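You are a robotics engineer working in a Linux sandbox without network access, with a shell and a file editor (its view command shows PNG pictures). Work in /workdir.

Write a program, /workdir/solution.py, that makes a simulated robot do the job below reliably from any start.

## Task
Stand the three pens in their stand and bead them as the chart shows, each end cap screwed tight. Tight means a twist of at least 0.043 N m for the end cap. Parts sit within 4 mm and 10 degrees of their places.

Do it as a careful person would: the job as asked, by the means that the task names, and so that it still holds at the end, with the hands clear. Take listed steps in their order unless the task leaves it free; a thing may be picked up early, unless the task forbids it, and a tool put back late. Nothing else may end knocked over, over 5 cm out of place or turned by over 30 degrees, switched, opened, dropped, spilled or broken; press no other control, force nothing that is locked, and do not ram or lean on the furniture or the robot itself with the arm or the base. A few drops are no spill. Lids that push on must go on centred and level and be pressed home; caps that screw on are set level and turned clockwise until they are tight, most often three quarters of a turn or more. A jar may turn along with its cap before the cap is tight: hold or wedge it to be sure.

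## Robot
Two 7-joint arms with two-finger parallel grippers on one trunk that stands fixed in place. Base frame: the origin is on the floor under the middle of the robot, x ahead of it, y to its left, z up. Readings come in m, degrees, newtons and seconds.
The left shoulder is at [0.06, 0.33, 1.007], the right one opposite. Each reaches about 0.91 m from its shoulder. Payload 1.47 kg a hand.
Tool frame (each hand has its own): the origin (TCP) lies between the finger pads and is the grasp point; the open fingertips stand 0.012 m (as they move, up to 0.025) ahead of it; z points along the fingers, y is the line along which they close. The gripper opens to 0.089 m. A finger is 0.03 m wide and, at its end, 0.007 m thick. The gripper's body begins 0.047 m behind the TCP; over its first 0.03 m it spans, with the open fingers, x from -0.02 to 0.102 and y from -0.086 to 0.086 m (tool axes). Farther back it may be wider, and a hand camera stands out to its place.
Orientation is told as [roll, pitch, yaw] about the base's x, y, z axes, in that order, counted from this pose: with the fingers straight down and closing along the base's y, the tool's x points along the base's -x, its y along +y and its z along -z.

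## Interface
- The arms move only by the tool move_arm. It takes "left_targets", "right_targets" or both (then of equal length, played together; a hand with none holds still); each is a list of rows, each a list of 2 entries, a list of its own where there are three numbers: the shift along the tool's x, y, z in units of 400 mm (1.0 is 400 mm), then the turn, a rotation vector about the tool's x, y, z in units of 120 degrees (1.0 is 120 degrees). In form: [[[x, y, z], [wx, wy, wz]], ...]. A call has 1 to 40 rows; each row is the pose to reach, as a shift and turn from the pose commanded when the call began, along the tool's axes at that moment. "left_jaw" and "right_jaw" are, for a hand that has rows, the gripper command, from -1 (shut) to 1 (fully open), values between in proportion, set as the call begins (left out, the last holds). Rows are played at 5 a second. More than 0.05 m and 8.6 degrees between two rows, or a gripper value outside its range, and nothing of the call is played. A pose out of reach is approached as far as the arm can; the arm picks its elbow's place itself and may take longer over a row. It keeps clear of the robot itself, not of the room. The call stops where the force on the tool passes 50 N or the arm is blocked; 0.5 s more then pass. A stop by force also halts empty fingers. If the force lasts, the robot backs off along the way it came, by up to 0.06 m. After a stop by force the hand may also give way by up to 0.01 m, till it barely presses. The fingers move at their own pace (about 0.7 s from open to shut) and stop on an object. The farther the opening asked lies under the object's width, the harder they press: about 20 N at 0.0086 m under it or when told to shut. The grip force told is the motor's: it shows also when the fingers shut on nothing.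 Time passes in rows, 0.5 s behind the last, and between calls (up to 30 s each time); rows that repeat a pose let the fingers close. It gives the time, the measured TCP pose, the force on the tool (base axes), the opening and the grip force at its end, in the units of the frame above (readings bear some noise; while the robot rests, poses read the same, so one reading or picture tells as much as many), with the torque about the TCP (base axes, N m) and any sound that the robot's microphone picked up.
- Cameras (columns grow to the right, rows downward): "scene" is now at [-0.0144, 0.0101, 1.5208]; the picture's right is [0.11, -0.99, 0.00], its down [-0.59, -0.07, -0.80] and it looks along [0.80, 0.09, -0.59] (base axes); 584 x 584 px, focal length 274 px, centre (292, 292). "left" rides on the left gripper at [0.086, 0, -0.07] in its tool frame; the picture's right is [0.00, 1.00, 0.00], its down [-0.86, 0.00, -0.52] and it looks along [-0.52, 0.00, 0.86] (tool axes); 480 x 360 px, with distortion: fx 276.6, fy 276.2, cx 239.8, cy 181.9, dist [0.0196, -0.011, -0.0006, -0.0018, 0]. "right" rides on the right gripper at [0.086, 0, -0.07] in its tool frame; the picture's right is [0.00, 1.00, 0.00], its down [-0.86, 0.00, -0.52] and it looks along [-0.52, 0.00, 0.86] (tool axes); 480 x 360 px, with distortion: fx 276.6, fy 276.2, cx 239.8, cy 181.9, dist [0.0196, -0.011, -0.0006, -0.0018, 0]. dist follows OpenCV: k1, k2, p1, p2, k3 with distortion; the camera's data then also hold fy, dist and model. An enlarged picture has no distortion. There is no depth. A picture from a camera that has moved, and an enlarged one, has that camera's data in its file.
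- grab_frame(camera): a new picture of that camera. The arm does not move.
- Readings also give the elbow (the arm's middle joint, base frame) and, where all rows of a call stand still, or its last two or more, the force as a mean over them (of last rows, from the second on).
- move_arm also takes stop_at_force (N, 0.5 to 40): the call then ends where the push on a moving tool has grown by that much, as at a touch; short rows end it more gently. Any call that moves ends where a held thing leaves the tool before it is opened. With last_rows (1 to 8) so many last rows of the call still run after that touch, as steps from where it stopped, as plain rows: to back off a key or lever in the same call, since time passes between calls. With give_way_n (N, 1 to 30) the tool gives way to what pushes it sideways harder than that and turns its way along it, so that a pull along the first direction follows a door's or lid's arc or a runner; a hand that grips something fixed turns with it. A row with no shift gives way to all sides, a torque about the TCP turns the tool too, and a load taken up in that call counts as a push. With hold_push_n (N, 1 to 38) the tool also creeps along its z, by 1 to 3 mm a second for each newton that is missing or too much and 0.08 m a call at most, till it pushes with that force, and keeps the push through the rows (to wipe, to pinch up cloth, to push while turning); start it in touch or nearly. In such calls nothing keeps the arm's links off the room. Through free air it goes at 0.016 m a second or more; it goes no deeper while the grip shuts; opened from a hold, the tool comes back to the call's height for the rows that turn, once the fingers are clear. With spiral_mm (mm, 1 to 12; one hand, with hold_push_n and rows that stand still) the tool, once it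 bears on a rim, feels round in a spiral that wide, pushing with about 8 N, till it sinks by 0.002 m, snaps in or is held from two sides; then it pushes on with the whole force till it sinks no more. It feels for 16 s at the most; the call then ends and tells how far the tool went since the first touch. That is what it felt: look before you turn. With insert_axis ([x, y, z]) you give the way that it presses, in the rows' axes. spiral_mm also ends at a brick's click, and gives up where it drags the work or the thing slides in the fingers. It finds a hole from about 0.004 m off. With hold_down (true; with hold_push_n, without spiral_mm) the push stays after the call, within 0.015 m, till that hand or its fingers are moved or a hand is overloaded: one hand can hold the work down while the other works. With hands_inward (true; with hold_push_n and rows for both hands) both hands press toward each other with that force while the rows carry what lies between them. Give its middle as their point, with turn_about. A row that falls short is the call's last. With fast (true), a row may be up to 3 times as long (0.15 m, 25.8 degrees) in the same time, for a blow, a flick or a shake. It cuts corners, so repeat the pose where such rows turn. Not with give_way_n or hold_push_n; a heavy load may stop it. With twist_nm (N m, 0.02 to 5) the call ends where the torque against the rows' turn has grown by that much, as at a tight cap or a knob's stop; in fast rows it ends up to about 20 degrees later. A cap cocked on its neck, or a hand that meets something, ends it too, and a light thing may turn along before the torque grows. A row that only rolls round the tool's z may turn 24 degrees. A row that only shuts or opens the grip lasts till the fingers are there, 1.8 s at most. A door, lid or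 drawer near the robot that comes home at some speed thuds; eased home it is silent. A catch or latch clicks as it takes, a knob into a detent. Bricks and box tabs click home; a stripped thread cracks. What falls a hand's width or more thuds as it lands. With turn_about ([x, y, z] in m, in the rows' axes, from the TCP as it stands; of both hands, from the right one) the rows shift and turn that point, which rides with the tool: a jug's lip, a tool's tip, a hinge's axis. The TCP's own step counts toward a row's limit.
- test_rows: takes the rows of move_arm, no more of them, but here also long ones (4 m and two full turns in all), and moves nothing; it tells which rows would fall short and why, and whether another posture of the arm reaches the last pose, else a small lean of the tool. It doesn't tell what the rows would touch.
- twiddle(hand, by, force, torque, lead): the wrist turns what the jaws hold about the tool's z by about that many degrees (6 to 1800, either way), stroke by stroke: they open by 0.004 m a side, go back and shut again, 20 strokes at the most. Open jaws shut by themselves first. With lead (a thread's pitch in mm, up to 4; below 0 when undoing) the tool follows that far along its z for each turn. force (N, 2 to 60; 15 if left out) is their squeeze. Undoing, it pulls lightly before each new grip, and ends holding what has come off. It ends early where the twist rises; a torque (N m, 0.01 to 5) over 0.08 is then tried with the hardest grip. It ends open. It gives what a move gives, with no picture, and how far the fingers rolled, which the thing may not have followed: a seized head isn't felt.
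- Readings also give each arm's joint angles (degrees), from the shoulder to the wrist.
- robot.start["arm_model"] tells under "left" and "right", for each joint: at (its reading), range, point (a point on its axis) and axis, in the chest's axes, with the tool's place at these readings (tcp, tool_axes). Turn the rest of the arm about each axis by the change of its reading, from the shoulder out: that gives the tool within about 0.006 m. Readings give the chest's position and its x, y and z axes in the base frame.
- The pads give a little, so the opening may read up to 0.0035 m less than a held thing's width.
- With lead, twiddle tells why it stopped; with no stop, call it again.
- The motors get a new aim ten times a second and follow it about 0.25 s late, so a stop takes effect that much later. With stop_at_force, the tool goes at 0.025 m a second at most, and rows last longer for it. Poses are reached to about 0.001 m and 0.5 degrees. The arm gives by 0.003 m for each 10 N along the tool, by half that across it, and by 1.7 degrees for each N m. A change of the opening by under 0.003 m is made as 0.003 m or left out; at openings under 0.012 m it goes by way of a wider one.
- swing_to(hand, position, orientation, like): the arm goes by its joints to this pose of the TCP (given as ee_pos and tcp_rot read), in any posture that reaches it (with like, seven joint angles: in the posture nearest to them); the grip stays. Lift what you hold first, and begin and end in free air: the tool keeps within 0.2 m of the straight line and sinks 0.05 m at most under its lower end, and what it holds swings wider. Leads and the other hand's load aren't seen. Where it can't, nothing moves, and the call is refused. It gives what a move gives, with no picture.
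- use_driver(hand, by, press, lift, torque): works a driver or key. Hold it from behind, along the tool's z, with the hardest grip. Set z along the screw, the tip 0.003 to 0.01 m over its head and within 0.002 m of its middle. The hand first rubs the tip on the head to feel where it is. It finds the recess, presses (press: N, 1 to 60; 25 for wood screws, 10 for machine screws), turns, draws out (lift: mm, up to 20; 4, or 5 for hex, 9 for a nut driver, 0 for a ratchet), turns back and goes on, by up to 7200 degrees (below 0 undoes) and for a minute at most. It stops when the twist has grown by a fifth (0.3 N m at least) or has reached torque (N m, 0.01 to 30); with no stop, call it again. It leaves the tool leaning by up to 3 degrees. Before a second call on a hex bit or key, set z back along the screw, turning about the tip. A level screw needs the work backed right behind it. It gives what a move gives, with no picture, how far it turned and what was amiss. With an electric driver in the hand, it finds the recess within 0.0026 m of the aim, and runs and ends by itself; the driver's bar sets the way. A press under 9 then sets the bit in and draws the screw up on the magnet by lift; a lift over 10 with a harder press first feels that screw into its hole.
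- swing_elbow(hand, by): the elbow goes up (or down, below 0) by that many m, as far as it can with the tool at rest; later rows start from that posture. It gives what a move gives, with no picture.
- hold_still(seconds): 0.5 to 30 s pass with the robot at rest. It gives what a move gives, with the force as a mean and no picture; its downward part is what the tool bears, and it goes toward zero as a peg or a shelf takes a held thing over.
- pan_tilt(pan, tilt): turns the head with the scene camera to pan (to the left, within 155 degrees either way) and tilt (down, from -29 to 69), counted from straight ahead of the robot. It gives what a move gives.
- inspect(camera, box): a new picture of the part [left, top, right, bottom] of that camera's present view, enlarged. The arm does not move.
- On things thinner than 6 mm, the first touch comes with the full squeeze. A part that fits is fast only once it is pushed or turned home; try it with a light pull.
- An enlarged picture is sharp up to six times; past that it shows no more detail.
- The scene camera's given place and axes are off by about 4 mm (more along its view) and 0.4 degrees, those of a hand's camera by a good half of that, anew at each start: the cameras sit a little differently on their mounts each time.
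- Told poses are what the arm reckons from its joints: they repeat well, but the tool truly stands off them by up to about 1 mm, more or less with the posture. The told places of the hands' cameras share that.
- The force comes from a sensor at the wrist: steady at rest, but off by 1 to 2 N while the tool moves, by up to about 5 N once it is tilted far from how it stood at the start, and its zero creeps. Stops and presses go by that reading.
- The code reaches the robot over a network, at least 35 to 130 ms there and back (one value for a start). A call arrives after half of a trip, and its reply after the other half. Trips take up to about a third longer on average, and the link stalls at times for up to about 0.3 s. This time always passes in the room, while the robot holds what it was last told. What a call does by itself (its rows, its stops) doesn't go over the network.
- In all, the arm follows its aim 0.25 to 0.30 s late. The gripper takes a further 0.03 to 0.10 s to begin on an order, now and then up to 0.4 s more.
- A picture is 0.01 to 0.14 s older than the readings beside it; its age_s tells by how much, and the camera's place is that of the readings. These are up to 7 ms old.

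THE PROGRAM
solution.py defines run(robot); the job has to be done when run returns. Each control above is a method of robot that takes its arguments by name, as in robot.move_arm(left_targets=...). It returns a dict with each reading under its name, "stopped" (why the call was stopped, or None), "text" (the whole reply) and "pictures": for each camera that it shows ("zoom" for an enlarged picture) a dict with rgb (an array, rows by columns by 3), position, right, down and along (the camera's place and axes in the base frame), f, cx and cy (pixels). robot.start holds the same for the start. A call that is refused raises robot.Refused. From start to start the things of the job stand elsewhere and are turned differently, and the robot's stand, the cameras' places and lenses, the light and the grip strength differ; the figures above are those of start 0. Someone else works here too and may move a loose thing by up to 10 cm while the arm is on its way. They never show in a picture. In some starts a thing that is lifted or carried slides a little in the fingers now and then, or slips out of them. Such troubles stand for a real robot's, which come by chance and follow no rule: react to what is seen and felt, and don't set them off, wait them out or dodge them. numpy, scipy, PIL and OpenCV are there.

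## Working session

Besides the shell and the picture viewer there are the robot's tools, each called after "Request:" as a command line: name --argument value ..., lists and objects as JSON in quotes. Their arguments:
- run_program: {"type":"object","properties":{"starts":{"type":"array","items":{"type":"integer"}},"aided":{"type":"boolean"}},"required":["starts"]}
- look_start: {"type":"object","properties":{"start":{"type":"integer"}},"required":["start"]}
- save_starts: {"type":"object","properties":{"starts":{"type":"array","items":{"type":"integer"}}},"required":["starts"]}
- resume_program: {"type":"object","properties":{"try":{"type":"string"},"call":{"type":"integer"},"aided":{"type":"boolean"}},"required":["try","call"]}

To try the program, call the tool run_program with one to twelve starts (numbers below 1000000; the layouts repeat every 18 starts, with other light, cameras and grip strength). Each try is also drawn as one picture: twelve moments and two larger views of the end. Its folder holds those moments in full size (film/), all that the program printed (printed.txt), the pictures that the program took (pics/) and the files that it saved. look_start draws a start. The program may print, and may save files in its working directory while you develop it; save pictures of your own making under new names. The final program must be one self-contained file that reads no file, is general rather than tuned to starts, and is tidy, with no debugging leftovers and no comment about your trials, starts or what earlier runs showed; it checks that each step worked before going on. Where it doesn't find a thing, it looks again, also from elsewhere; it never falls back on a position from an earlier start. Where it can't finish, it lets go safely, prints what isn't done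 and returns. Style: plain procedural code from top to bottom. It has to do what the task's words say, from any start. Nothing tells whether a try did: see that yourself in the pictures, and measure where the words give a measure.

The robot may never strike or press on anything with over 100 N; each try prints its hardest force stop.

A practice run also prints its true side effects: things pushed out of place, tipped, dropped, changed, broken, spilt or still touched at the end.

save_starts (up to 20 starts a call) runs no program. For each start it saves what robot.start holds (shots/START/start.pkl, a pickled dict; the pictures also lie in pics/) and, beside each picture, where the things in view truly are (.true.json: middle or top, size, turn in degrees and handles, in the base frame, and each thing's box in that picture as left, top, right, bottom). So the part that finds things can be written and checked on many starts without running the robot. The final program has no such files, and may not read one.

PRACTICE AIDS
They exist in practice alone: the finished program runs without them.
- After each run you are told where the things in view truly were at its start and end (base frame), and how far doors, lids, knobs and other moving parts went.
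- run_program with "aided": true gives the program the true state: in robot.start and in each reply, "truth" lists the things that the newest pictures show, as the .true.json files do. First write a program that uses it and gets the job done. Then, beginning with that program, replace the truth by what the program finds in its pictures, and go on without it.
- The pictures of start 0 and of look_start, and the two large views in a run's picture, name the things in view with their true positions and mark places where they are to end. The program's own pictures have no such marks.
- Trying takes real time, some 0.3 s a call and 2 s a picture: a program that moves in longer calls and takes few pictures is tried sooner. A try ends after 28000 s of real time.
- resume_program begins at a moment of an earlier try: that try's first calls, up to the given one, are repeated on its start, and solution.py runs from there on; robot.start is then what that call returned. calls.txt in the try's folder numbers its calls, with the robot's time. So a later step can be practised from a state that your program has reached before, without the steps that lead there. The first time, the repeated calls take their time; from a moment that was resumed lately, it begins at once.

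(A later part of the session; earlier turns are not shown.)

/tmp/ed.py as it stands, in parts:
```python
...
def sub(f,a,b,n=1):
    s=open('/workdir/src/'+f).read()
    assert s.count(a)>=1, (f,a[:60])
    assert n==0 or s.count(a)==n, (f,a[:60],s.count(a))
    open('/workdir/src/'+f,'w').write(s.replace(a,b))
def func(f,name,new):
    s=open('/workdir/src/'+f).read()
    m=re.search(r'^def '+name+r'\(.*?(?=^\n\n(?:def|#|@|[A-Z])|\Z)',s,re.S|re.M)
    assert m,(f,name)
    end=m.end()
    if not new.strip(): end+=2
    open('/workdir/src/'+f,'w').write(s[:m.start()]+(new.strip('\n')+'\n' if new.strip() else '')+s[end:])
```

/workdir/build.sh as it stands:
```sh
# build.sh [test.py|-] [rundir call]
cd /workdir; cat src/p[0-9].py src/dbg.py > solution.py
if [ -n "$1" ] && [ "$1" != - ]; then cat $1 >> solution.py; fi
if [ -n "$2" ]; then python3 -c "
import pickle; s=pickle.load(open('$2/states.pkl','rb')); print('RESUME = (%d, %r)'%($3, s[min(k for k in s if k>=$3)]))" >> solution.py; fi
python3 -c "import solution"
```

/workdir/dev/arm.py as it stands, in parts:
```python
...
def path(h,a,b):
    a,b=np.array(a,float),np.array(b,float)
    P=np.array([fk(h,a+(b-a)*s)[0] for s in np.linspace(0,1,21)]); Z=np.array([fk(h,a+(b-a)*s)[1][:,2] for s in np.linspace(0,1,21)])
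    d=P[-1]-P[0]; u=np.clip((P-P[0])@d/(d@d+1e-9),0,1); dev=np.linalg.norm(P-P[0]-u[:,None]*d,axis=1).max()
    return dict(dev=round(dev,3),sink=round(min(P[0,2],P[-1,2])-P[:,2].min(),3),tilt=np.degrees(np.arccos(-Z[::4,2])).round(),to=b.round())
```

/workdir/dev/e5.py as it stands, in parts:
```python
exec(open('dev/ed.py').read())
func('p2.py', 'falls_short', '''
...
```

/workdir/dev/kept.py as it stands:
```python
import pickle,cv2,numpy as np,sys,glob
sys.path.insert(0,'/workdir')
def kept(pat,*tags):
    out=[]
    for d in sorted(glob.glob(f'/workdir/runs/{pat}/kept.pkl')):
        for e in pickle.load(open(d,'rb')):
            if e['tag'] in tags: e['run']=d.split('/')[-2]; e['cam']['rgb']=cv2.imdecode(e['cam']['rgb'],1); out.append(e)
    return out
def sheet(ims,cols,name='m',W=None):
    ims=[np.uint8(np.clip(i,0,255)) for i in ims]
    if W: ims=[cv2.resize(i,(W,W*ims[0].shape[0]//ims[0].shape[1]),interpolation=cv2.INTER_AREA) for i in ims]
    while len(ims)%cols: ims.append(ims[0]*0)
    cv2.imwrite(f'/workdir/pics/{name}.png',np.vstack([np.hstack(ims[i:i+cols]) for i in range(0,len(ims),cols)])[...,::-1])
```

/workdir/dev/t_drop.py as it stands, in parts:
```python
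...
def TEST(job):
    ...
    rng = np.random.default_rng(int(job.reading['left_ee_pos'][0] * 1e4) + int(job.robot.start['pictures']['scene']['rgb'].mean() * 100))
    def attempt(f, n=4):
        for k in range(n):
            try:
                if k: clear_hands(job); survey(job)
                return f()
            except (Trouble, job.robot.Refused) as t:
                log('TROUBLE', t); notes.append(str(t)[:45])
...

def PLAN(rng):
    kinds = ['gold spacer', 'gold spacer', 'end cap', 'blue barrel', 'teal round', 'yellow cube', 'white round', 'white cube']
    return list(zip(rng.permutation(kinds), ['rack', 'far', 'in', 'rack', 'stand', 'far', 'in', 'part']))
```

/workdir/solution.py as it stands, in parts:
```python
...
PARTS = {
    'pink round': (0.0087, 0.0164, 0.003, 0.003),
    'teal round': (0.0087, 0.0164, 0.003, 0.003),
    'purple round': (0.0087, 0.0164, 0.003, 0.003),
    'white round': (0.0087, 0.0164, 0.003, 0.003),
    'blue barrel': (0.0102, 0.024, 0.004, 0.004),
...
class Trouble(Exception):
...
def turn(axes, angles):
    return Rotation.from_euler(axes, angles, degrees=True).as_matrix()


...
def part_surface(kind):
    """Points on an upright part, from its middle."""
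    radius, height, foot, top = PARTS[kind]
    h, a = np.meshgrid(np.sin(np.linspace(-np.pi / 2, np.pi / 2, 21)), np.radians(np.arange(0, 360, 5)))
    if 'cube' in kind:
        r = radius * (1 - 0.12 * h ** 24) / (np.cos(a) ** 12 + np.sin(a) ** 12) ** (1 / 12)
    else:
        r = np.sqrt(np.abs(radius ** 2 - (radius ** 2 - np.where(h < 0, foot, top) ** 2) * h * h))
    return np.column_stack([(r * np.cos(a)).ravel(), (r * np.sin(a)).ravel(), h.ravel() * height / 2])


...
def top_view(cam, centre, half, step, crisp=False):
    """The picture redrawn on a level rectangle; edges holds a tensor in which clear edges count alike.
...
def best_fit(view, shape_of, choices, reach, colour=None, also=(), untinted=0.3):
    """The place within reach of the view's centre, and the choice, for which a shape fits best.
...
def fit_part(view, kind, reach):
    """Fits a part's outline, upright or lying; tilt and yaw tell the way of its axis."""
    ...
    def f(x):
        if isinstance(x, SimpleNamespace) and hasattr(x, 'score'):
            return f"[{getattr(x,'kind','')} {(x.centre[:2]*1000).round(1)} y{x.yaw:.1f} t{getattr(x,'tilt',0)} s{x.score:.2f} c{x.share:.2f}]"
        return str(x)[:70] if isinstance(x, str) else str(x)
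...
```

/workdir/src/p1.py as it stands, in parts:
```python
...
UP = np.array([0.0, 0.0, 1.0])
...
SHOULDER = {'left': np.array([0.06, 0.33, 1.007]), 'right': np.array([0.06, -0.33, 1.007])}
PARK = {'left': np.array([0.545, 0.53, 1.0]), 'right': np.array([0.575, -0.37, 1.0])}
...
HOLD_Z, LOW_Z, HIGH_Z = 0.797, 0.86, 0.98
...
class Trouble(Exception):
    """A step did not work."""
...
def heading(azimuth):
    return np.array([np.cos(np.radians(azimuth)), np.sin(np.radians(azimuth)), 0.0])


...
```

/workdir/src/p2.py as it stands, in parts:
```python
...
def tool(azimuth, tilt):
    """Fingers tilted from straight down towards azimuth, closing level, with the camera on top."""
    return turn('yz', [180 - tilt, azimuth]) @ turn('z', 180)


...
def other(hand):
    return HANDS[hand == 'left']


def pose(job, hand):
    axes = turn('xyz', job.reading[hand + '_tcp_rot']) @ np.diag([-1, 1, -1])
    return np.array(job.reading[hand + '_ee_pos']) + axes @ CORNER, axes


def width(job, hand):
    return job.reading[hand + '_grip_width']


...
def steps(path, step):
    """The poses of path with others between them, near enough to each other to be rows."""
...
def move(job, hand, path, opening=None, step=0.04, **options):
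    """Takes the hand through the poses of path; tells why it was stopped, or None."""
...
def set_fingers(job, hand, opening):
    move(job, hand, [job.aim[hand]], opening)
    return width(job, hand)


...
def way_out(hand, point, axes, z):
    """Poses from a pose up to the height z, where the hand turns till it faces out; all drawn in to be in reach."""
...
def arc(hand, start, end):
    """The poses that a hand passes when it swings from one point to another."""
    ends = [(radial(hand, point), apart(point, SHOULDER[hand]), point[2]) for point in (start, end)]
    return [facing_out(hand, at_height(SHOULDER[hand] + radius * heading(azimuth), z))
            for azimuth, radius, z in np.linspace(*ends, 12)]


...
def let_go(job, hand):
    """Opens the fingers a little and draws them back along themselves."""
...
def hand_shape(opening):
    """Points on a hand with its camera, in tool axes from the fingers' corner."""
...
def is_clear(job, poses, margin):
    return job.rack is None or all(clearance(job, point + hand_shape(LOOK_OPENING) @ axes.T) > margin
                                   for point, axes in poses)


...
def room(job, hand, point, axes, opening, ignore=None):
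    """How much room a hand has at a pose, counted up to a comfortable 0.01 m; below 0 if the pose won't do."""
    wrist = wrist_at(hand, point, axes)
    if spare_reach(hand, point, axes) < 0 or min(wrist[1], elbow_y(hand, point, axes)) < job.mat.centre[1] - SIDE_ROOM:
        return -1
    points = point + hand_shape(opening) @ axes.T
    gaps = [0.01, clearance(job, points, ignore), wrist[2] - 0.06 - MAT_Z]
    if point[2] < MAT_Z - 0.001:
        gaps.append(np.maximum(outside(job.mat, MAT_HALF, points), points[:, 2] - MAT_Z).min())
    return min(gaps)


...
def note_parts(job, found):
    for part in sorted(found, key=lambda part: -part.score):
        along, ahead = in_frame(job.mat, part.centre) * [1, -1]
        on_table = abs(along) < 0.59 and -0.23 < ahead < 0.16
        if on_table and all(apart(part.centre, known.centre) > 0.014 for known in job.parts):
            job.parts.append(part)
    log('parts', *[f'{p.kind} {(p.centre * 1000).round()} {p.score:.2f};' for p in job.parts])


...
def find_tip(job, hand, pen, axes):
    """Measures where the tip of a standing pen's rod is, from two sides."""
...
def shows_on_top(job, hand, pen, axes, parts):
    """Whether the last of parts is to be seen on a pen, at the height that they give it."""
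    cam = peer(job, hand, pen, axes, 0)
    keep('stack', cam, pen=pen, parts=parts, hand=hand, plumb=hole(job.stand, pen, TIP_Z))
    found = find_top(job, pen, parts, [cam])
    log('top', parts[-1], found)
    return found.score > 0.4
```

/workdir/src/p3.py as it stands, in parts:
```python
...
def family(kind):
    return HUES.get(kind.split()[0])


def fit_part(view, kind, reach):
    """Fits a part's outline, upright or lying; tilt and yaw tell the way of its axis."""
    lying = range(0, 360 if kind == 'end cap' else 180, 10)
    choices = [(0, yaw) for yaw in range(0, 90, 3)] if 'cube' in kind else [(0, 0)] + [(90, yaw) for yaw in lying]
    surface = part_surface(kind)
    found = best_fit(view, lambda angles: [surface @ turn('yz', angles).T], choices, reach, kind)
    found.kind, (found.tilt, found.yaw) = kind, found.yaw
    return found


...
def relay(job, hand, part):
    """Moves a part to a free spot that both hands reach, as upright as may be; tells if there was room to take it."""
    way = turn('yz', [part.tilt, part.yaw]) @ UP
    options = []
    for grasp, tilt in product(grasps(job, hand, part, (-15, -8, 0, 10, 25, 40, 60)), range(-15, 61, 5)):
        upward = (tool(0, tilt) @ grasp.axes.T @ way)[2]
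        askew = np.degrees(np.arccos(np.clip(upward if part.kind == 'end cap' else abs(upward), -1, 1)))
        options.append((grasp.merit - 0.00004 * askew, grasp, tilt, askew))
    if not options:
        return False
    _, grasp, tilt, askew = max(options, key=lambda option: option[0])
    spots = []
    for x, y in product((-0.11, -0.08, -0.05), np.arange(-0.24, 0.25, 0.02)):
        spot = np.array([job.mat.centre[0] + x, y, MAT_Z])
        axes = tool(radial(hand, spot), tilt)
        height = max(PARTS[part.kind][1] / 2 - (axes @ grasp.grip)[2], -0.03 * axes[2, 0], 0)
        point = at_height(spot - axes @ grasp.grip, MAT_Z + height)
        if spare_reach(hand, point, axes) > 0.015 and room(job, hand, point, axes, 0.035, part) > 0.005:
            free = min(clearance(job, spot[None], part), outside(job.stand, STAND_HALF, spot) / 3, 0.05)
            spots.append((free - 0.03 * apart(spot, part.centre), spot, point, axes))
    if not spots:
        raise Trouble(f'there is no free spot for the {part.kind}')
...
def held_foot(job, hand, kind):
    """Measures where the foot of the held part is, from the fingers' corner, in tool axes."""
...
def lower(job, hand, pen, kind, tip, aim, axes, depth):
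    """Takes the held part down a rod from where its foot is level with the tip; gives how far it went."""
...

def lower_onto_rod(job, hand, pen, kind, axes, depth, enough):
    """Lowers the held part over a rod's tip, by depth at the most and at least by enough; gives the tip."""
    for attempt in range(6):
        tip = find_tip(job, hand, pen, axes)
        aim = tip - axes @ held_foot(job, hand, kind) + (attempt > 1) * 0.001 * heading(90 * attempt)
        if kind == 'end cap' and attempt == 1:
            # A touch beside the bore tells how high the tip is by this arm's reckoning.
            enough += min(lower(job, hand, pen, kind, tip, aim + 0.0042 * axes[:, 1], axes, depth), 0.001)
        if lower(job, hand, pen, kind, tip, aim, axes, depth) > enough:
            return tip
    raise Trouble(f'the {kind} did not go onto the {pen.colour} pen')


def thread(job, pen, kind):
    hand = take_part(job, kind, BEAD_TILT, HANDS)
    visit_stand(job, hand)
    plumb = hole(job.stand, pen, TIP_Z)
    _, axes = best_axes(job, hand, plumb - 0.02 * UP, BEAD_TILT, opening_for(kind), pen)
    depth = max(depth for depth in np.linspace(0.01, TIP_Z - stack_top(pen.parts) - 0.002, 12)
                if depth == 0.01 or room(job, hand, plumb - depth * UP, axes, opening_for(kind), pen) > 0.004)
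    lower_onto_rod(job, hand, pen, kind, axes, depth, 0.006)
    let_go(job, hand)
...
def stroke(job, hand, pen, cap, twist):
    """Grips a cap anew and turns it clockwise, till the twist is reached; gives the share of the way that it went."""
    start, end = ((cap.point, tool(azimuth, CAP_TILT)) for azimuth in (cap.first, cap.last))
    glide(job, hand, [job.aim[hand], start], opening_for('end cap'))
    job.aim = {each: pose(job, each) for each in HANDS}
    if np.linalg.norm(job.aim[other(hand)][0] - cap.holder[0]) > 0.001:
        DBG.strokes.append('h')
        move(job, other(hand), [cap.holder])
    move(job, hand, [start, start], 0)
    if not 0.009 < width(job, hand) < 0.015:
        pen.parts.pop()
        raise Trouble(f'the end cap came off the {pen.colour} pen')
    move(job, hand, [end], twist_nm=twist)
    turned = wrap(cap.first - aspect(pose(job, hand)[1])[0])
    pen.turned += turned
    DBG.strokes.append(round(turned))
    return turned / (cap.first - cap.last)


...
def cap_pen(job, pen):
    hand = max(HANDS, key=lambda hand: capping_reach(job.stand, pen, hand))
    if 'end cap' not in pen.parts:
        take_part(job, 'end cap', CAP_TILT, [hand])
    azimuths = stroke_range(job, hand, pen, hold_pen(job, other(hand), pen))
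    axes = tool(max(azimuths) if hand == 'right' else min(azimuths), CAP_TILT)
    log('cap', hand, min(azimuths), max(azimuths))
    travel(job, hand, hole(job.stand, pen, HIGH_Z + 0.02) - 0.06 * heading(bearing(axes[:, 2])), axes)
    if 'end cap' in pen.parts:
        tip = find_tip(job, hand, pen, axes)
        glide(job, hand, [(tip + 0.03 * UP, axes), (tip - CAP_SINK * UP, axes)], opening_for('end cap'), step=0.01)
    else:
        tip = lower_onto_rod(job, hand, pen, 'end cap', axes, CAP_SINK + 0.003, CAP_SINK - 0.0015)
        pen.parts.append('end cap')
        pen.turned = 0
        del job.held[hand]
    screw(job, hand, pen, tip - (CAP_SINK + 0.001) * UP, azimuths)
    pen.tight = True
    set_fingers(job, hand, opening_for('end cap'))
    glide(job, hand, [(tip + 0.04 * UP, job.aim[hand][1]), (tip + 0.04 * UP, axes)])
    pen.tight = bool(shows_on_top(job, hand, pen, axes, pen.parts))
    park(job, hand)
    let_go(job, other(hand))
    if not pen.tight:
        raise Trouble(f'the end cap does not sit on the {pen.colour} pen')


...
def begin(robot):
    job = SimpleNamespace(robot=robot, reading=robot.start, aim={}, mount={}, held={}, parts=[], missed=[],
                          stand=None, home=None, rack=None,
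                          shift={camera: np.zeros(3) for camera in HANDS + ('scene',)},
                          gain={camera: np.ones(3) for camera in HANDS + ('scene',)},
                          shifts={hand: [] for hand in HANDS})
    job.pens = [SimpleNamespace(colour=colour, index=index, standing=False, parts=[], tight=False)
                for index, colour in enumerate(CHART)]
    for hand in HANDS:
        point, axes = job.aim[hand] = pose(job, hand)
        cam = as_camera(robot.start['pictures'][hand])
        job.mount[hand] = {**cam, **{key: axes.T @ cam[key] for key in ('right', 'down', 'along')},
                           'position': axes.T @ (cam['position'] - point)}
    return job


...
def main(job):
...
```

```bash
cd /workdir && awk '$1>=330 && $1<=470' runs/053_start186/log.txt | grep -v " parts " | cut -c1-170 | head -24; echo; awk '$1>=427 && $1<=550' runs/053_start201/log.txt | grep -v " parts "| cut -c1-170;  echo; awk '$1>=818 && $1<=950' runs/053_start201/log.txt | grep -v " parts "| cut -c1-170; grep -h " rack " runs/053*/log.txt | grep -v DROP | cut -c1-100
```

```text
332 #215 DROP yellow cube far [ 0.854 -0.357  0.75 ]
354 #234 examine right yellow cube [yellow cube [ 832.5 -356.7] y87.0 t0 s0.81 c0.94] [-4.5 -0.2] 0.09
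354 #234 bore 1.19 (0, 87)
354 #234 relay 0.0035 -3 25 -15 90 [ 3.2  0.  -6.8] [ 0.606 -0.12   0.75 ]
361 #237 pick yellow cube 0.0151 [-0.5  0.3  0.2]
382 #251 examine right yellow cube [gold spacer [ 601.8 -121.3] y20.0 t90 s0.71 c1.00] [-4.2 -1.3] 0.25
390 #256 examine right yellow cube [gold spacer [ 844.  -563.2] y130.0 t90 s0.44 c1.00] [-8.8  5.2] 0.05
411 #272 examine right yellow cube [gold spacer [ 601.9 -121.5] y20.0 t90 s0.70 c1.00] [-1.2 -3.8] 0.28
418 #277 examine right yellow cube [gold spacer [ 844.3 -563.2] y130.0 t90 s0.44 c1.00] [-9.2  2. ] 0.05

427 #291 DROP white round in [0.731 0.334 0.753]
503 #355 rack [ [751.9 337.6] y270.0 t0 s0.51 c1.00] [-1.  -2.5  0. ] 270
503 #356 examine left white round [white round [726.5 323.1] y110.0 t90 s0.75 c0.97] [ 1.2 -1.7] 0.06
503 #356 bore 0.88 (70, 112)
503 #356 relay 0.0017 100 -8 60 24 [ 2.7  0.  -2.4] [0.606 0.16  0.75 ]
520 #362 pick white round 0.0177 [-0.5  0.4 -0.1]
541 #376 examine left white round [white round [603.8 159.5] y0.0 t0 s0.84 c0.97] [-2.2 -0.5] 0.80
541 #376 bore 0.14 (0, 0)
541 #376 grasp 0.0035 -3 [ 6.5  0.  -5. ]
547 #379 pick white round 0.0169 [-0.1  0.   0.7]

818 #564 DROP teal round far [0.85 0.3  0.75]
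839 #582 rim [-3.5  0.   0. ] [False  True]
839 #583 examine left teal round [teal round [854.6 306.4] y100.0 t90 s0.76 c0.94] [ 0.  -1.5] 0.11
839 #583 bore 0.78 (65, 24)
839 #583 relay 0.0034 14 25 60 31 [ 3.7  0.  -7.9] [ 0.602 -0.16   0.75 ]
845 #586 pick teal round 0.0177 [ 0.1 -0.   0.2]
876 #606 examine right teal round [teal round [ 605.3 -164.8] y0.0 t0 s0.73 c0.96] [ 2.8 -4.8] 0.12
876 #606 bore 0.87 (70, 312)
876 #606 relay 0.0034 0 60 -15 15 [ 7.5  0.  -4.4] [ 0.602 -0.16   0.75 ]
886 #609 pick teal round 0.0179 [-0.5 -0.   0.1]
906 #623 examine right teal round [teal round [ 602.8 -159. ] y80.0 t90 s0.75 c0.96] [0.2 1. ] 0.12
906 #623 bore 0.76 (70, 136)
906 #623 relay 0.0032 -44 60 -10 0 [ 7.5  0.  -4.4] [ 0.602 -0.16   0.75 ]
921 #629 pick teal round 0.0177 [-0.4 -0.2 -0. ]
942 #643 examine right teal round [teal round [ 601.8 -160.8] y70.0 t90 s0.77 c0.90] [-0.8 -0.8] 0.76
942 #643 bore 0.29 (0, 70)
942 #643 grasp 0.0035 3 [ 6.5  0.  -5. ]
947 #646 pick teal round 0.0177 [-0.6 -0.1  0.1]
242 #156 rack [ [755.4 243. ] y270.0 t0 s0.43 c1.00] [ 2.  -2.5  0. ] 270
1452 #993 rack [ [755.4 243. ] y270.0 t0 s0.50 c1.00] [0. 0. 0.] 270.0
1560 #1068 rack [ [752.9 243. ] y270.0 t0 s0.52 c1.00] [-2.5  0.   0. ] 270.0
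503 #355 rack [ [751.9 337.6] y270.0 t0 s0.51 c1.00] [-1.  -2.5  0. ] 270
618 #432 rack [ [752.4 337.6] y270.0 t0 s0.48 c1.00] [0.5 0.  0. ] 270.0
1059 #727 rack [ [752.9 337.6] y270.0 t0 s0.44 c1.00] [0.5 0.  0. ] 270.0
```

```bash
cd /workdir && python3 - <<'E'
import sys; sys.path.insert(0,'dev')
from kept import *
from solution import *
es=[e for e in kept('053_start186','examine') if e['n'] in (234,251,256,272)]
ims=[]
for e in es:
    cam=dict(e['cam']); cam['rgb']=np.float32(cam['rgb'])
    v=top_view(cam,e['centre'],0.034,0.00025,True)
    print(e['n'],[(k,round(float(f.score),2),f.tilt,f.yaw,round(float(f.share),2)) for k in ('yellow cube','gold spacer') for f in [fit_part(v,k,0.018)]])
    ims.append(cv2.resize(v.rgb[::-1,::-1],(320,320)))
sheet(ims,4)
E
```

```text
234 [('yellow cube', 0.8, 0, 87, 0.95), ('gold spacer', 0.51, 90, 0, 0.94)]
251 [('yellow cube', 0.64, 0, 21, 0.99), ('gold spacer', 0.69, 90, 20, 1.0)]
256 [('yellow cube', 0.42, 0, 36, 0.99), ('gold spacer', 0.44, 90, 130, 1.0)]
272 [('yellow cube', 0.65, 0, 21, 0.99), ('gold spacer', 0.68, 90, 20, 1.0)]
```

View /workdir/pics/m.png

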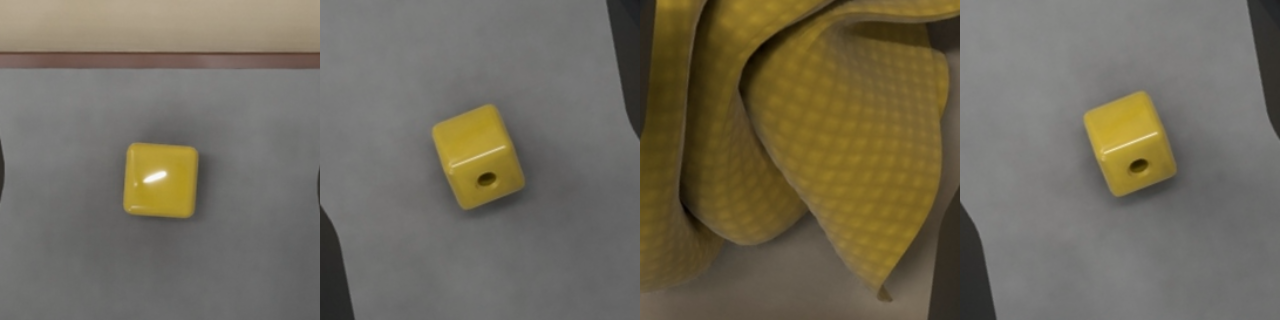

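```bash
cd /workdir && python3 - <<'E'
exec(open('dev/ed.py').read())
sub('p3.py','''    lying = range(0, 360 if kind == 'end cap' else 180, 10)
    choices = [(0, yaw) for yaw in range(0, 90, 3)] if 'cube' in kind else [(0, 0)] + [(90, yaw) for yaw in lying]
''','''    if 'cube' in kind:
        choices = [(0, yaw) for yaw in range(0, 90, 3)] + [(45, yaw) for yaw in range(0, 180, 6)]
    else:
        choices = [(0, 0)] + [(90, yaw) for yaw in range(0, 360 if kind == 'end cap' else 180, 10)]
''')
sub('p3.py','''"""Fits a part's outline, upright or lying; tilt and yaw tell the way of its axis."""''','''"""Fits a part's outline, upright, lying or on an edge; tilt and yaw tell the way of its axis."""''')
sub('p3.py','''        options.append((grasp.merit - 0.00004 * askew, grasp, tilt, askew))
''','''        # A cube that is turned only half way would stay on its edge.
        if 'cube' not in part.kind or askew < 30 or abs(tilt - grasp.tilt) < 5:
            options.append((grasp.merit - 0.00004 * askew, grasp, tilt, askew))
''')
E
sh build.sh; python3 - <<'E'
import sys; sys.path.insert(0,'dev')
from kept import *
from solution import *
es=[e for e in kept('047_*','examine')+kept('053_*','examine') if 'cube' in e['kind'] or 'white' in e['kind']]
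print(len(es))
import collections
out=[]
for e in es[::1]:
    cam=dict(e['cam']); cam['rgb']=np.float32(cam['rgb'])
    v=top_view(cam,e['centre'],0.034,0.00025,True)
    fs=sorted([fit_part(v,k,0.018) for k in PARTS if family(k)==family(e['kind'])],key=lambda f:-f.score)
    k='yellow cube' if family(e['kind']) else 'white cube'
    surf=part_surface(k); edge=best_fit(v,lambda a:[surf@turn('yz',a).T],[(45,y) for y in range(0,180,6)],0.018,k).score
    if fs[0].score-edge<0.12: out.append(f"{e['run'][-3:]}#{e['n']} {fs[0].kind[:8]} t{fs[0].tilt} {fs[0].score:.2f}/{fs[1].score:.2f}/e{edge:.2f}")
print(len(out)); print('; '.join(out))
E
```

```text
98
29
120#941 yellow c t45 0.44/0.38/e0.44; 127#194 white cu t0 0.20/0.19/e0.18; 127#867 end cap t90 0.24/0.23/e0.21; 127#872 white cu t45 0.30/0.29/e0.30; 127#876 end cap t90 0.20/0.18/e0.18; 127#885 white cu t0 0.45/0.42/e0.44; 127#893 white cu t45 0.30/0.29/e0.30; 130#878 yellow c t45 0.50/0.45/e0.50; 135#1041 white cu t45 0.19/0.17/e0.19; 135#1181 end cap t90 0.29/0.28/e0.28; 186#251 yellow c t45 0.71/0.69/e0.71; 186#256 gold spa t90 0.44/0.43/e0.43; 186#272 yellow c t45 0.71/0.68/e0.71; 186#277 gold spa t90 0.44/0.43/e0.43; 186#338 yellow c t45 0.70/0.69/e0.70; 186#343 yellow c t45 0.43/0.42/e0.43; 186#359 yellow c t45 0.71/0.69/e0.71; 186#364 yellow c t45 0.50/0.45/e0.50; 186#425 yellow c t45 0.71/0.68/e0.71; 186#441 yellow c t45 0.72/0.67/e0.72; 186#502 yellow c t45 0.71/0.68/e0.71; 186#507 gold spa t90 0.44/0.43/e0.43; 186#523 yellow c t45 0.70/0.67/e0.70; 186#528 yellow c t45 0.43/0.42/e0.43; 186#916 white cu t45 0.12/0.11/e0.12; 186#921 white ro t90 0.12/0.12/e0.12; 186#975 end cap t90 0.13/0.12/e0.12; 186#980 end cap t90 0.10/0.10/e0.10; 186#985 end cap t90 0.21/0.20/e0.20
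```

```bash
cd /workdir && python3 - <<'E'
s=open('dev/t_drop.py').read()
s=s[:s.index('def PLAN')]+'''def PLAN(rng):
    kinds = ['gold spacer', 'gold spacer', 'gold spacer', 'end cap', 'end cap', 'blue barrel', 'pink round', 'yellow cube', 'white round', 'white cube']
    return list(zip(rng.permutation(kinds), ['rack', 'far', 'in', 'stand', 'any', 'far', 'top', 'part', 'stand', 'any']))
'''
s=s.replace("def attempt(f, n=4)","def attempt(f, n=3)")
open('dev/t_drop.py','w').write(s)
E
sh build.sh dev/t_drop.py
```

```text
(no output)
```

Request:
run_program --starts '[207,192,199,198]'

```text
start 207: the program ran to its end; ended at 2418 s after 1588 calls; force stops 0; side effects: none; picture: runs/054_start207/film.png
truly, at the start (base frame, m): pen stand middle [0.803, -0.124, 0.771], turned 173.0 degrees; pink pen middle [0.753, 0.212, 0.771], turned 0.0 degrees; pink round bead middle [0.772, -0.34, 0.758], turned -91.0 degrees; gold spacer bead middle [0.568, 0.181, 0.754], turned -127.0 degrees; white cube bead middle [0.621, -0.383, 0.757], turned -90.0 degrees; gold spacer bead middle [0.623, -0.183, 0.754], turned -130.0 degrees; pink round bead middle [0.576, 0.363, 0.748], turned 72.0 degrees; teal pen middle [0.797, 0.212, 0.771], turned 0.0 degrees; gold spacer bead middle [0.75, -0.224, 0.754], turned -40.0 degrees; teal round bead middle [0.664, 0.142, 0.758], turned -153.0 degrees; yellow cube bead middle [0.673, -0.383, 0.757], turned -90.0 degrees; white round bead middle [0.621, -0.273, 0.758], turned -59.0 degrees; gold spacer bead middle [0.75, -0.276, 0.754], turned 35.0 degrees; purple pen middle [0.709, 0.212, 0.771], turned 0.0 degrees; purple round bead middle [0.673, -0.333, 0.758], turned -90.0 degrees; blue barrel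 bead middle [0.621, -0.333, 0.762], turned -90.0 degrees
truly, at the end (base frame, m): pen stand middle [0.711, -0.091, 0.771], turned 173.0 degrees; pink pen middle [0.776, -0.098, 0.833], turned -67.0 degrees; pink round bead middle [0.772, -0.34, 0.758], turned -91.0 degrees; gold spacer bead middle [0.568, 0.181, 0.754], turned -127.0 degrees; gold spacer bead middle [0.623, -0.183, 0.754], turned -129.0 degrees; pink round bead middle [0.666, -0.24, 0.758], turned 101.0 degrees; teal pen middle [0.711, -0.091, 0.833], turned -64.0 degrees; gold spacer bead middle [0.734, -0.027, 0.754], turned -167.0 degrees; teal round bead middle [0.664, 0.142, 0.758], turned -153.0 degrees; yellow cube bead middle [0.914, 0.3, 0.747], turned -146.0 degrees; white round bead middle [0.603, -0.243, 0.758], turned 144.0 degrees; gold spacer bead middle [0.661, 0.238, 0.754], turned 11.0 degrees; purple pen middle [0.647, -0.083, 0.833], turned -35.0 degrees; purple round bead middle [0.673, -0.333, 0.758], turned -90.0 degrees; blue barrel bead middle [0.668, -0.138, 0.762], turned -6.0 degrees; white round bead middle [0.549, 0.311, 0.748], turned -159.0 degrees
389 gold spacer rack ok 27s e1 r0 d0
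500 yellow cube far FAILED 309s e9 r0 d0 no yellow cube is to be found no yellow cube is to be found no yellow cube is to be found
846 end cap in ok 166s e3 r2 d0
1059 gold spacer stand ok 32s e1 r0 d0
1136 end cap any ok 126s e4 r3 d0
1377 pink round far ok 55s e2 r1 d0
1479 white round top ok 76s e2 r1 d0
1598 white cube part ok 622s e32 r8 d0 the white cube could not be set upright
2265 blue barrel stand ok 38s e1 r0 d0
2355 gold spacer any ok 38s e1 r0 d0
done -0.536 [(0, False), (0, False), (0, False)]

start 192: the program ran to its end; ended at 1384 s after 955 calls; force stops 0; side effects: none; picture: runs/054_start192/film.png
truly, at the start (base frame, m): pen stand middle [0.79, 0.002, 0.771], turned 43.0 degrees; pink pen middle [0.753, 0.312, 0.771], turned 0.0 degrees; pink round bead middle [0.717, -0.23, 0.758], turned -178.0 degrees; gold spacer bead middle [0.565, 0.429, 0.744], turned 13.0 degrees; white cube bead middle [0.621, -0.283, 0.757], turned -90.0 degrees; gold spacer bead middle [0.626, -0.169, 0.754], turned 11.0 degrees; pink round bead middle [0.641, 0.442, 0.748], turned -80.0 degrees; teal pen middle [0.797, 0.312, 0.771], turned 0.0 degrees; gold spacer bead middle [0.634, -0.117, 0.754], turned -106.0 degrees; teal round bead middle [0.661, 0.197, 0.758], turned -54.0 degrees; yellow cube bead middle [0.673, -0.283, 0.757], turned -90.0 degrees; white round bead middle [0.659, -0.077, 0.758], turned -170.0 degrees; gold spacer bead middle [0.716, -0.156, 0.754], turned -23.0 degrees; purple pen middle [0.709, 0.312, 0.771], turned 0.0 degrees; purple round bead middle [0.673, -0.233, 0.758], turned -90.0 degrees; blue barrel bead middle [0.621, -0.233, 0.762], turned -90.0 degrees
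truly, at the end (base frame, m): pen stand middle [0.83, 0.023, 0.771], turned 89.0 degrees; pink pen middle [0.832, 0.088, 0.833], turned 10.0 degrees; pink round bead middle [0.807, 0.1, 0.8], turned -175.0 degrees; gold spacer bead middle [0.565, 0.429, 0.744], turned 13.0 degrees; white cube bead middle [0.721, 0.281, 0.757], turned 51.0 degrees; gold spacer bead middle [0.807, -0.073, 0.796], turned 86.0 degrees; pink round bead middle [0.641, 0.442, 0.748], turned -80.0 degrees; teal pen middle [0.83, 0.023, 0.833], turned -12.0 degrees; gold spacer bead middle [0.634, -0.117, 0.754], turned -106.0 degrees; teal round bead middle [0.661, 0.197, 0.758], turned -54.0 degrees; yellow cube bead middle [0.604, 0.081, 0.757], turned -28.0 degrees; white round bead middle [0.659, -0.077, 0.758], turned -170.0 degrees; purple pen middle [0.828, -0.042, 0.833], turned -32.0 degrees; purple round bead middle [0.673, -0.233, 0.758], turned -90.0 degrees; blue barrel bead middle [0.858, -0.241, 0.762], turned -97.0 degrees; white round bead middle [0.63, 0.027, 0.758], turned 156.0 degrees
238 end cap rack ok 135s e4 r3 d0 the fingers missed the end cap
420 end cap far ok 30s e1 r0 d0
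496 gold spacer in ok 63s e2 r1 d0
657 yellow cube stand ok 128s e4 r1 d2
880 white cube any ok 35s e1 r0 d0
962 blue barrel far ok 26s e1 r0 d0
1036 pink round top ok 33s e1 r0 d0
1114 white round part ok 29s e1 r0 d0
1188 gold spacer stand ok 100s e4 r1 d1
1331 gold spacer any ok 31s e1 r0 d0
done -0.389 [(0, False), (0, False), (0, False)]

start 199: the program ran to its end; ended at 1549 s after 1068 calls; force stops 1, the hardest at 50 N; side effects: none; picture: runs/054_start199/film.png
truly, at the start (base frame, m): pen stand middle [0.775, -0.083, 0.771], turned 94.0 degrees; pink pen middle [0.753, 0.212, 0.771], turned 0.0 degrees; pink round bead middle [0.749, -0.33, 0.758], turned 130.0 degrees; gold spacer bead middle [0.657, 0.04, 0.754], turned 34.0 degrees; white cube bead middle [0.621, -0.383, 0.757], turned -90.0 degrees; gold spacer bead middle [0.687, -0.269, 0.754], turned -151.0 degrees; pink round bead middle [0.579, 0.046, 0.758], turned 100.0 degrees; teal pen middle [0.797, 0.212, 0.771], turned 0.0 degrees; gold spacer bead middle [0.638, -0.202, 0.754], turned -90.0 degrees; teal round bead middle [0.636, 0.153, 0.758], turned 30.0 degrees; yellow cube bead middle [0.673, -0.383, 0.757], turned -90.0 degrees; white round bead middle [0.672, -0.173, 0.758], turned 93.0 degrees; gold spacer bead middle [0.706, -0.216, 0.754], turned 10.0 degrees; purple pen middle [0.709, 0.212, 0.771], turned 0.0 degrees; purple round bead middle [0.673, -0.333, 0.758], turned -90.0 degrees; blue barrel bead middle [0.621, -0.333, 0.762], turned -90.0 degrees
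truly, at the end (base frame, m): pen stand middle [0.826, -0.038, 0.771], turned 93.0 degrees; pink pen middle [0.823, 0.027, 0.833], turned -27.0 degrees; pink round bead middle [0.782, -0.143, 0.758], turned 142.0 degrees; gold spacer bead middle [0.605, 0.161, 0.754], turned 31.0 degrees; gold spacer bead middle [0.805, -0.083, 0.796], turned 166.0 degrees; pink round bead middle [0.579, 0.046, 0.758], turned 100.0 degrees; teal pen middle [0.826, -0.038, 0.833], turned -43.0 degrees; gold spacer bead middle [0.654, 0.143, 0.754], turned -47.0 degrees; teal round bead middle [0.635, 0.151, 0.758], turned 29.0 degrees; yellow cube bead middle [0.631, 0.221, 0.757], turned 168.0 degrees; white round bead middle [0.831, 0.123, 0.758], turned 128.0 degrees; gold spacer bead middle [0.706, -0.216, 0.754], turned 10.0 degrees; purple pen middle [0.831, -0.102, 0.833], turned -37.0 degrees; purple round bead middle [0.673, -0.333, 0.758], turned -90.0 degrees; blue barrel bead middle [0.634, -0.06, 0.762], turned -54.0 degrees; white round bead middle [0.641, 0.281, 0.758], turned 12.0 degrees
249 yellow cube rack ok 65s e2 r1 d0
362 white round far ok 29s e1 r0 d0
471 white cube in ok 74s e3 r1 d0
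600 end cap stand ok 191s e6 r1 d1
828 blue barrel any ok 132s e2 r1 d0 slip
1014 end cap far ok 184s e4 r2 d0
1240 gold spacer top ok 40s e1 r0 d0
1328 gold spacer part ok 27s e1 r0 d0
1396 pink round stand ok 28s e1 r0 d0
1468 gold spacer any ok 61s e2 r1 d0
done -0.4321 [(0, False), (0, False), (0, False)]

start 198: the program ran to its end; ended at 1537 s after 1067 calls; force stops 0; side effects: none; picture: runs/054_start198/film.png
truly, at the start (base frame, m): pen stand middle [0.798, 0.082, 0.771], turned -90.0 degrees; pink pen middle [0.753, 0.362, 0.771], turned 0.0 degrees; pink round bead middle [0.753, -0.263, 0.758], turned 171.0 degrees; gold spacer bead middle [0.58, 0.356, 0.754], turned -146.0 degrees; white cube bead middle [0.621, -0.233, 0.757], turned -90.0 degrees; gold spacer bead middle [0.623, -0.092, 0.754], turned 70.0 degrees; pink round bead middle [0.58, 0.432, 0.758], turned 97.0 degrees; teal pen middle [0.797, 0.362, 0.771], turned 0.0 degrees; gold spacer bead middle [0.672, -0.081, 0.754], turned -6.0 degrees; teal round bead middle [0.662, 0.261, 0.758], turned 120.0 degrees; yellow cube bead middle [0.673, -0.233, 0.757], turned -90.0 degrees; white round bead middle [0.64, -0.059, 0.758], turned -6.0 degrees; gold spacer bead middle [0.673, -0.133, 0.754], turned -90.0 degrees; purple pen middle [0.709, 0.362, 0.771], turned 0.0 degrees; purple round bead middle [0.673, -0.183, 0.758], turned -90.0 degrees; blue barrel bead middle [0.621, -0.183, 0.762], turned -90.0 degrees
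truly, at the end (base frame, m): 
212 end cap rack ok 95s e3 r2 d0
351 white round far ok 68s e2 r1 d0
496 pink round in ok 98s e3 r2 d0
637 gold spacer stand ok 29s e1 r0 d0
715 end cap any ok 123s e2 r1 d0
887 white cube far ok 29s e1 r0 d0
962 gold spacer top ok 64s e2 r1 d0
1067 gold spacer part ok 86s e3 r0 d0 the fingers missed the gold spacer the fingers missed the gold spacer
1203 blue barrel stand ok 28s e1 r0 d0
1487 yellow cube any ok 29s e1 r0 d0
done -0.3391 [(0, False), (0, False), (0, False)]
```

```bash
cd /workdir && grep -n -B4 -A4 "stopped:" runs/054_start199/log.txt | grep -v " parts " | cut -c1-190 | head -30; echo; awk '$1>=1598 && $1<=1900' runs/054_start207/log.txt | grep -v " parts \| pick \| rim "| cut -c1-130 | head -32
```

```text
114-818 #556 examine left blue barrel [blue barrel [ 621.3 -332.4] y0.0 t0 s0.79 c0.94] [-1.  -4.2] 0.68
115-818 #556 grasp 0.0035 0 [ 9.5  0.  -7.4]
116-823 #559 pick blue barrel 0.0201 [-0.1  0.5  0.6]
117-826 #561 swing refused
118:   #562 stopped: stopped in row 5 (right hand): the force on the tool passed its limit at 50 N (the readings are from after the stop); the commanded pose is now the me
119-828 #562 DROP blue barrel any [0.768 0.062 0.75 ]
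122-   #584 sound: {'heard': 'thud'}

1598 #1061 DROP white cube part [ 0.624 -0.197  0.75 ]
1618 #1079 examine right white cube [white cube [ 600.2 -219.7] y33.0 t0 s0.83 c1.00] [ 0.5 -1.8] 0.04
1618 #1079 bore 1.04 (0, 33)
1618 #1079 relay 0.0025 123 10 10 90 [ 2.8  0.  -7.1] [0.664 0.08  0.75 ]
1668 #1105 examine left white cube [white cube [664.8  81.2] y33.0 t0 s0.87 c1.00] [0.8 1.3] 0.02
1668 #1105 bore 1.04 (0, 33)
1668 #1105 relay 0.0031 -57 -15 60 15 [26.1  0.  -6.7] [0.664 0.08  0.75 ]
1701 #1125 examine left white cube [white cube [647.7  87.5] y156.0 t45 s0.35 c1.00] [-16.2   7.5] 0.16
1701 #1125 bore 1.20 (0, 156)
1701 #1125 relay 0.0035 -24 60 -15 15 [ 6.5  0.  -3.7] [0.634 0.1   0.75 ]
1728 #1142 examine left white cube [white cube [635.8  99. ] y66.0 t0 s0.86 c1.00] [ 1.8 -1. ] 0.03
1728 #1142 bore 1.05 (0, 66)
1728 #1142 relay 0.0032 -24 -15 60 15 [26.1  0.  -6.7] [0.664 0.08  0.75 ]
1760 #1162 examine left white cube [white cube [648.  88.] y66.0 t0 s0.66 c1.00] [-16.   8.] 0.00
1760 #1162 bore 1.01 (0, 66)
1760 #1162 relay 0.0035 -24 60 -15 15 [ 6.5  0.  -3.7] [0.634 0.1   0.75 ]
1787 #1179 examine left white cube [white cube [636.8  99.5] y69.0 t0 s0.87 c1.00] [ 2.8 -0.5] 0.03
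1787 #1179 bore 1.04 (0, 69)
1787 #1179 relay 0.0028 -111 -15 60 15 [26.1 -0.  -6.7] [0.664 0.08  0.75 ]
1822 #1199 examine left white cube [white cube [648.5  89. ] y138.0 t45 s0.52 c1.00] [-15.5   9. ] 0.05
1842 #1215 examine left white cube [white cube [646.4  91. ] y48.0 t0 s0.88 c1.00] [4.8 0.8] 0.03
1842 #1215 bore 1.05 (0, 48)
1842 #1215 relay 0.0031 -42 -15 60 15 [26.1  0.  -6.7] [0.664 0.08  0.75 ]
1874 #1235 examine left white cube [end cap [653.2  82.7] y340.0 t90 s0.25 c1.00] [-10.8   2.8] 0.04
```

```bash
cd /workdir && python3 - <<'E'
exec(open('dev/ed.py').read())
sub('p2.py','''        return -1
    points = point + hand_shape(opening)''','''        return -1
    if (point[1] - PARK[other(hand)][1]) * np.sign(SHOULDER[hand][1]) < 0.12:
        return -1
    points = point + hand_shape(opening)''')
sub('p3.py',"np.arange(-0.24, 0.25, 0.02)):\n        spot = np.array([job.mat","np.arange(-0.22, 0.25, 0.02)):\n        spot = np.array([job.mat")
sub('p2.py',"on_table = abs(along) < 0.59 and -0.23 < ahead < 0.16","on_table = abs(along) < 0.59 and -0.23 < ahead < (0.22 if abs(along) > 0.25 else 0.16)")
sub('p3.py','''        upward = (tool(0, tilt) @ grasp.axes.T @ way)[2]
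''','''        axes = tool(0, tilt)
        upward = (axes @ grasp.axes.T @ way)[2]
        fall = max((axes @ grasp.grip)[2] + max(-0.03 * axes[2, 0], 0) - PARTS[part.kind][1] / 2, 0)
''')
sub('p3.py',"options.append((grasp.merit - 0.00004 * askew, grasp, tilt, askew))","options.append((grasp.merit - 0.00004 * askew - 0.07 * fall, grasp, tilt, askew))")
func('p3.py','lower_onto_rod','''
def lower_onto_rod(job, hand, pen, kind, axes, depth, enough):
    """Lowers the held part over a rod's tip, by depth at the most and at least by enough; gives the tip."""
    try:
        for attempt in range(6):
            tip = find_tip(job, hand, pen, axes)
            aim = tip - axes @ held_foot(job, hand, kind) + (attempt > 1) * 0.001 * heading(90 * attempt)
            if kind == 'end cap' and attempt == 1:
                # A touch beside the bore tells how high the tip is by this arm's reckoning.
                enough += min(lower(job, hand, pen, kind, tip, aim + 0.0042 * axes[:, 1], axes, depth), 0.001)
            if lower(job, hand, pen, kind, tip, aim, axes, depth) > enough:
                return tip
    except Trouble:
        # What slips out of the fingers over a rod may fall onto it.
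        if width(job, hand) < PARTS[kind][0]:
            let_go(job, hand)
            if shows_on_top(job, hand, pen, axes, pen.parts + [kind]):
                pen.parts.append(kind)
        raise
    raise Trouble(f'the {kind} did not go onto the {pen.colour} pen')
''')
sub('p3.py','''        pen.parts.append('end cap')
        pen.turned = 0
''','''        pen.parts.append('end cap')
''')
sub('p3.py','''        pen.parts.pop()
        raise Trouble(f'the end cap came off''','''        pen.parts.pop()
        pen.turned = 0
        raise Trouble(f'the end cap came off''')
sub('p3.py',"standing=False, parts=[], tight=False)","standing=False, parts=[], turned=0, tight=False)")
E
ls dev; grep -l "pen lay askew\|pen is not to be seen" runs/0[3-5]*/printed.txt
```

```text
arm.py
at.py
cal.pkl
creep.py
data.py
e1.py
e2.py
e3.py
e4.py
e5.py
ed.py
ends.py
feas.py
final.py
kept.py
o1.py
o2.py
pg.py
rows.pkl
sing.py
sp.py
stand_pics.py
stats.py
t_a.py
t_cap.py
t_cap2.py
t_cap3.py
t_drop.py
t_ex.py
t_fing.py
t_free.py
t_hover.py
t_lay.py
t_like.py
t_look.py
t_pens.py
t_post.py
t_ring.py
t_slab.py
t_stack.py
t_standfit.py
t_sur.py
t_sur2.py
t_thr.py
t_tilt.py
t_tip.py
t_tip2.py
t_tip3.py
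t_tip4.py
t_tw.py
t_tw2.py
t_wb.py
tips.pkl
tr.sh
v1.py
v2.py
v3.py
x_hold.py
x_torque.py
x_unw.py
runs/034_start0/printed.txt
runs/034_start1/printed.txt
runs/034_start19/printed.txt
runs/034_start24/printed.txt
runs/035_start20/printed.txt
runs/035_start26/printed.txt
runs/037_start25/printed.txt
runs/037_start29/printed.txt
```

```bash
cd /workdir && cat > dev/t_inj.py <<'E'

def TEST(job):
    global travel, lower
    plain_travel, plain_lower = travel, lower
    rng = np.random.default_rng(int(job.robot.start['pictures']['scene']['rgb'].mean() * 1000))
    st = SimpleNamespace(n=0, rod={'bead': rng.integers(1, 12), 'cap': rng.integers(0, 3)}, pens=0)
    def drop(hand, what):
        set_fingers(job, hand, width(job, hand) + 0.012); p = pose(job, hand)[0]
        return p
    def travel(job, hand, point, axes, opening=None):
        g = job.held.get(hand)
        if g and not hasattr(g, 'tried'):
            g.tried = True; is_pen = g.carry_z == HIGH_Z
            if st.n < 11 and rng.random() < (0.6 if is_pen and st.pens < 3 else 0.3 * (not is_pen)):
                st.n += 1; st.pens += is_pen
                out = way_out(hand, *job.aim[hand], g.carry_z)
                path = steps([job.aim[hand]] + out, 0.02)
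                if rng.random() < 0.6: path = path[:rng.integers(2, len(path) + 1)]
                else:
                    far = arc(hand, out[-1][0], way_out(hand, point, axes, g.carry_z)[-1][0])[1:rng.integers(3, 9)]
                    path += far if is_clear(job, far, 0.01) else []
                move(job, hand, path[1:])
                p = drop(hand, ''); set_fingers(job, hand, 0)
                raise Trouble(f"inj {'pen' if is_pen else 'part'} {(p * 100).round().astype(int)}")
        return plain_travel(job, hand, point, axes, opening)
    def lower(job, hand, pen, kind, tip, aim, axes, depth):
        key = 'cap' if kind == 'end cap' else 'bead'
        st.rod[key] -= 1
        if st.rod[key] == -1:
            plain_lower(job, hand, pen, kind, tip, aim, axes, min(depth, 0.004))
            drop(hand, ''); a, x = job.aim[hand]; move(job, hand, [(a + 0.025 * UP, x)]); set_fingers(job, hand, 0)
            raise Trouble(f'inj rod {kind}')
        return plain_lower(job, hand, pen, kind, tip, aim, axes, depth)
    main(job)
E
sh build.sh dev/t_inj.py
```

```text
(no output)
```

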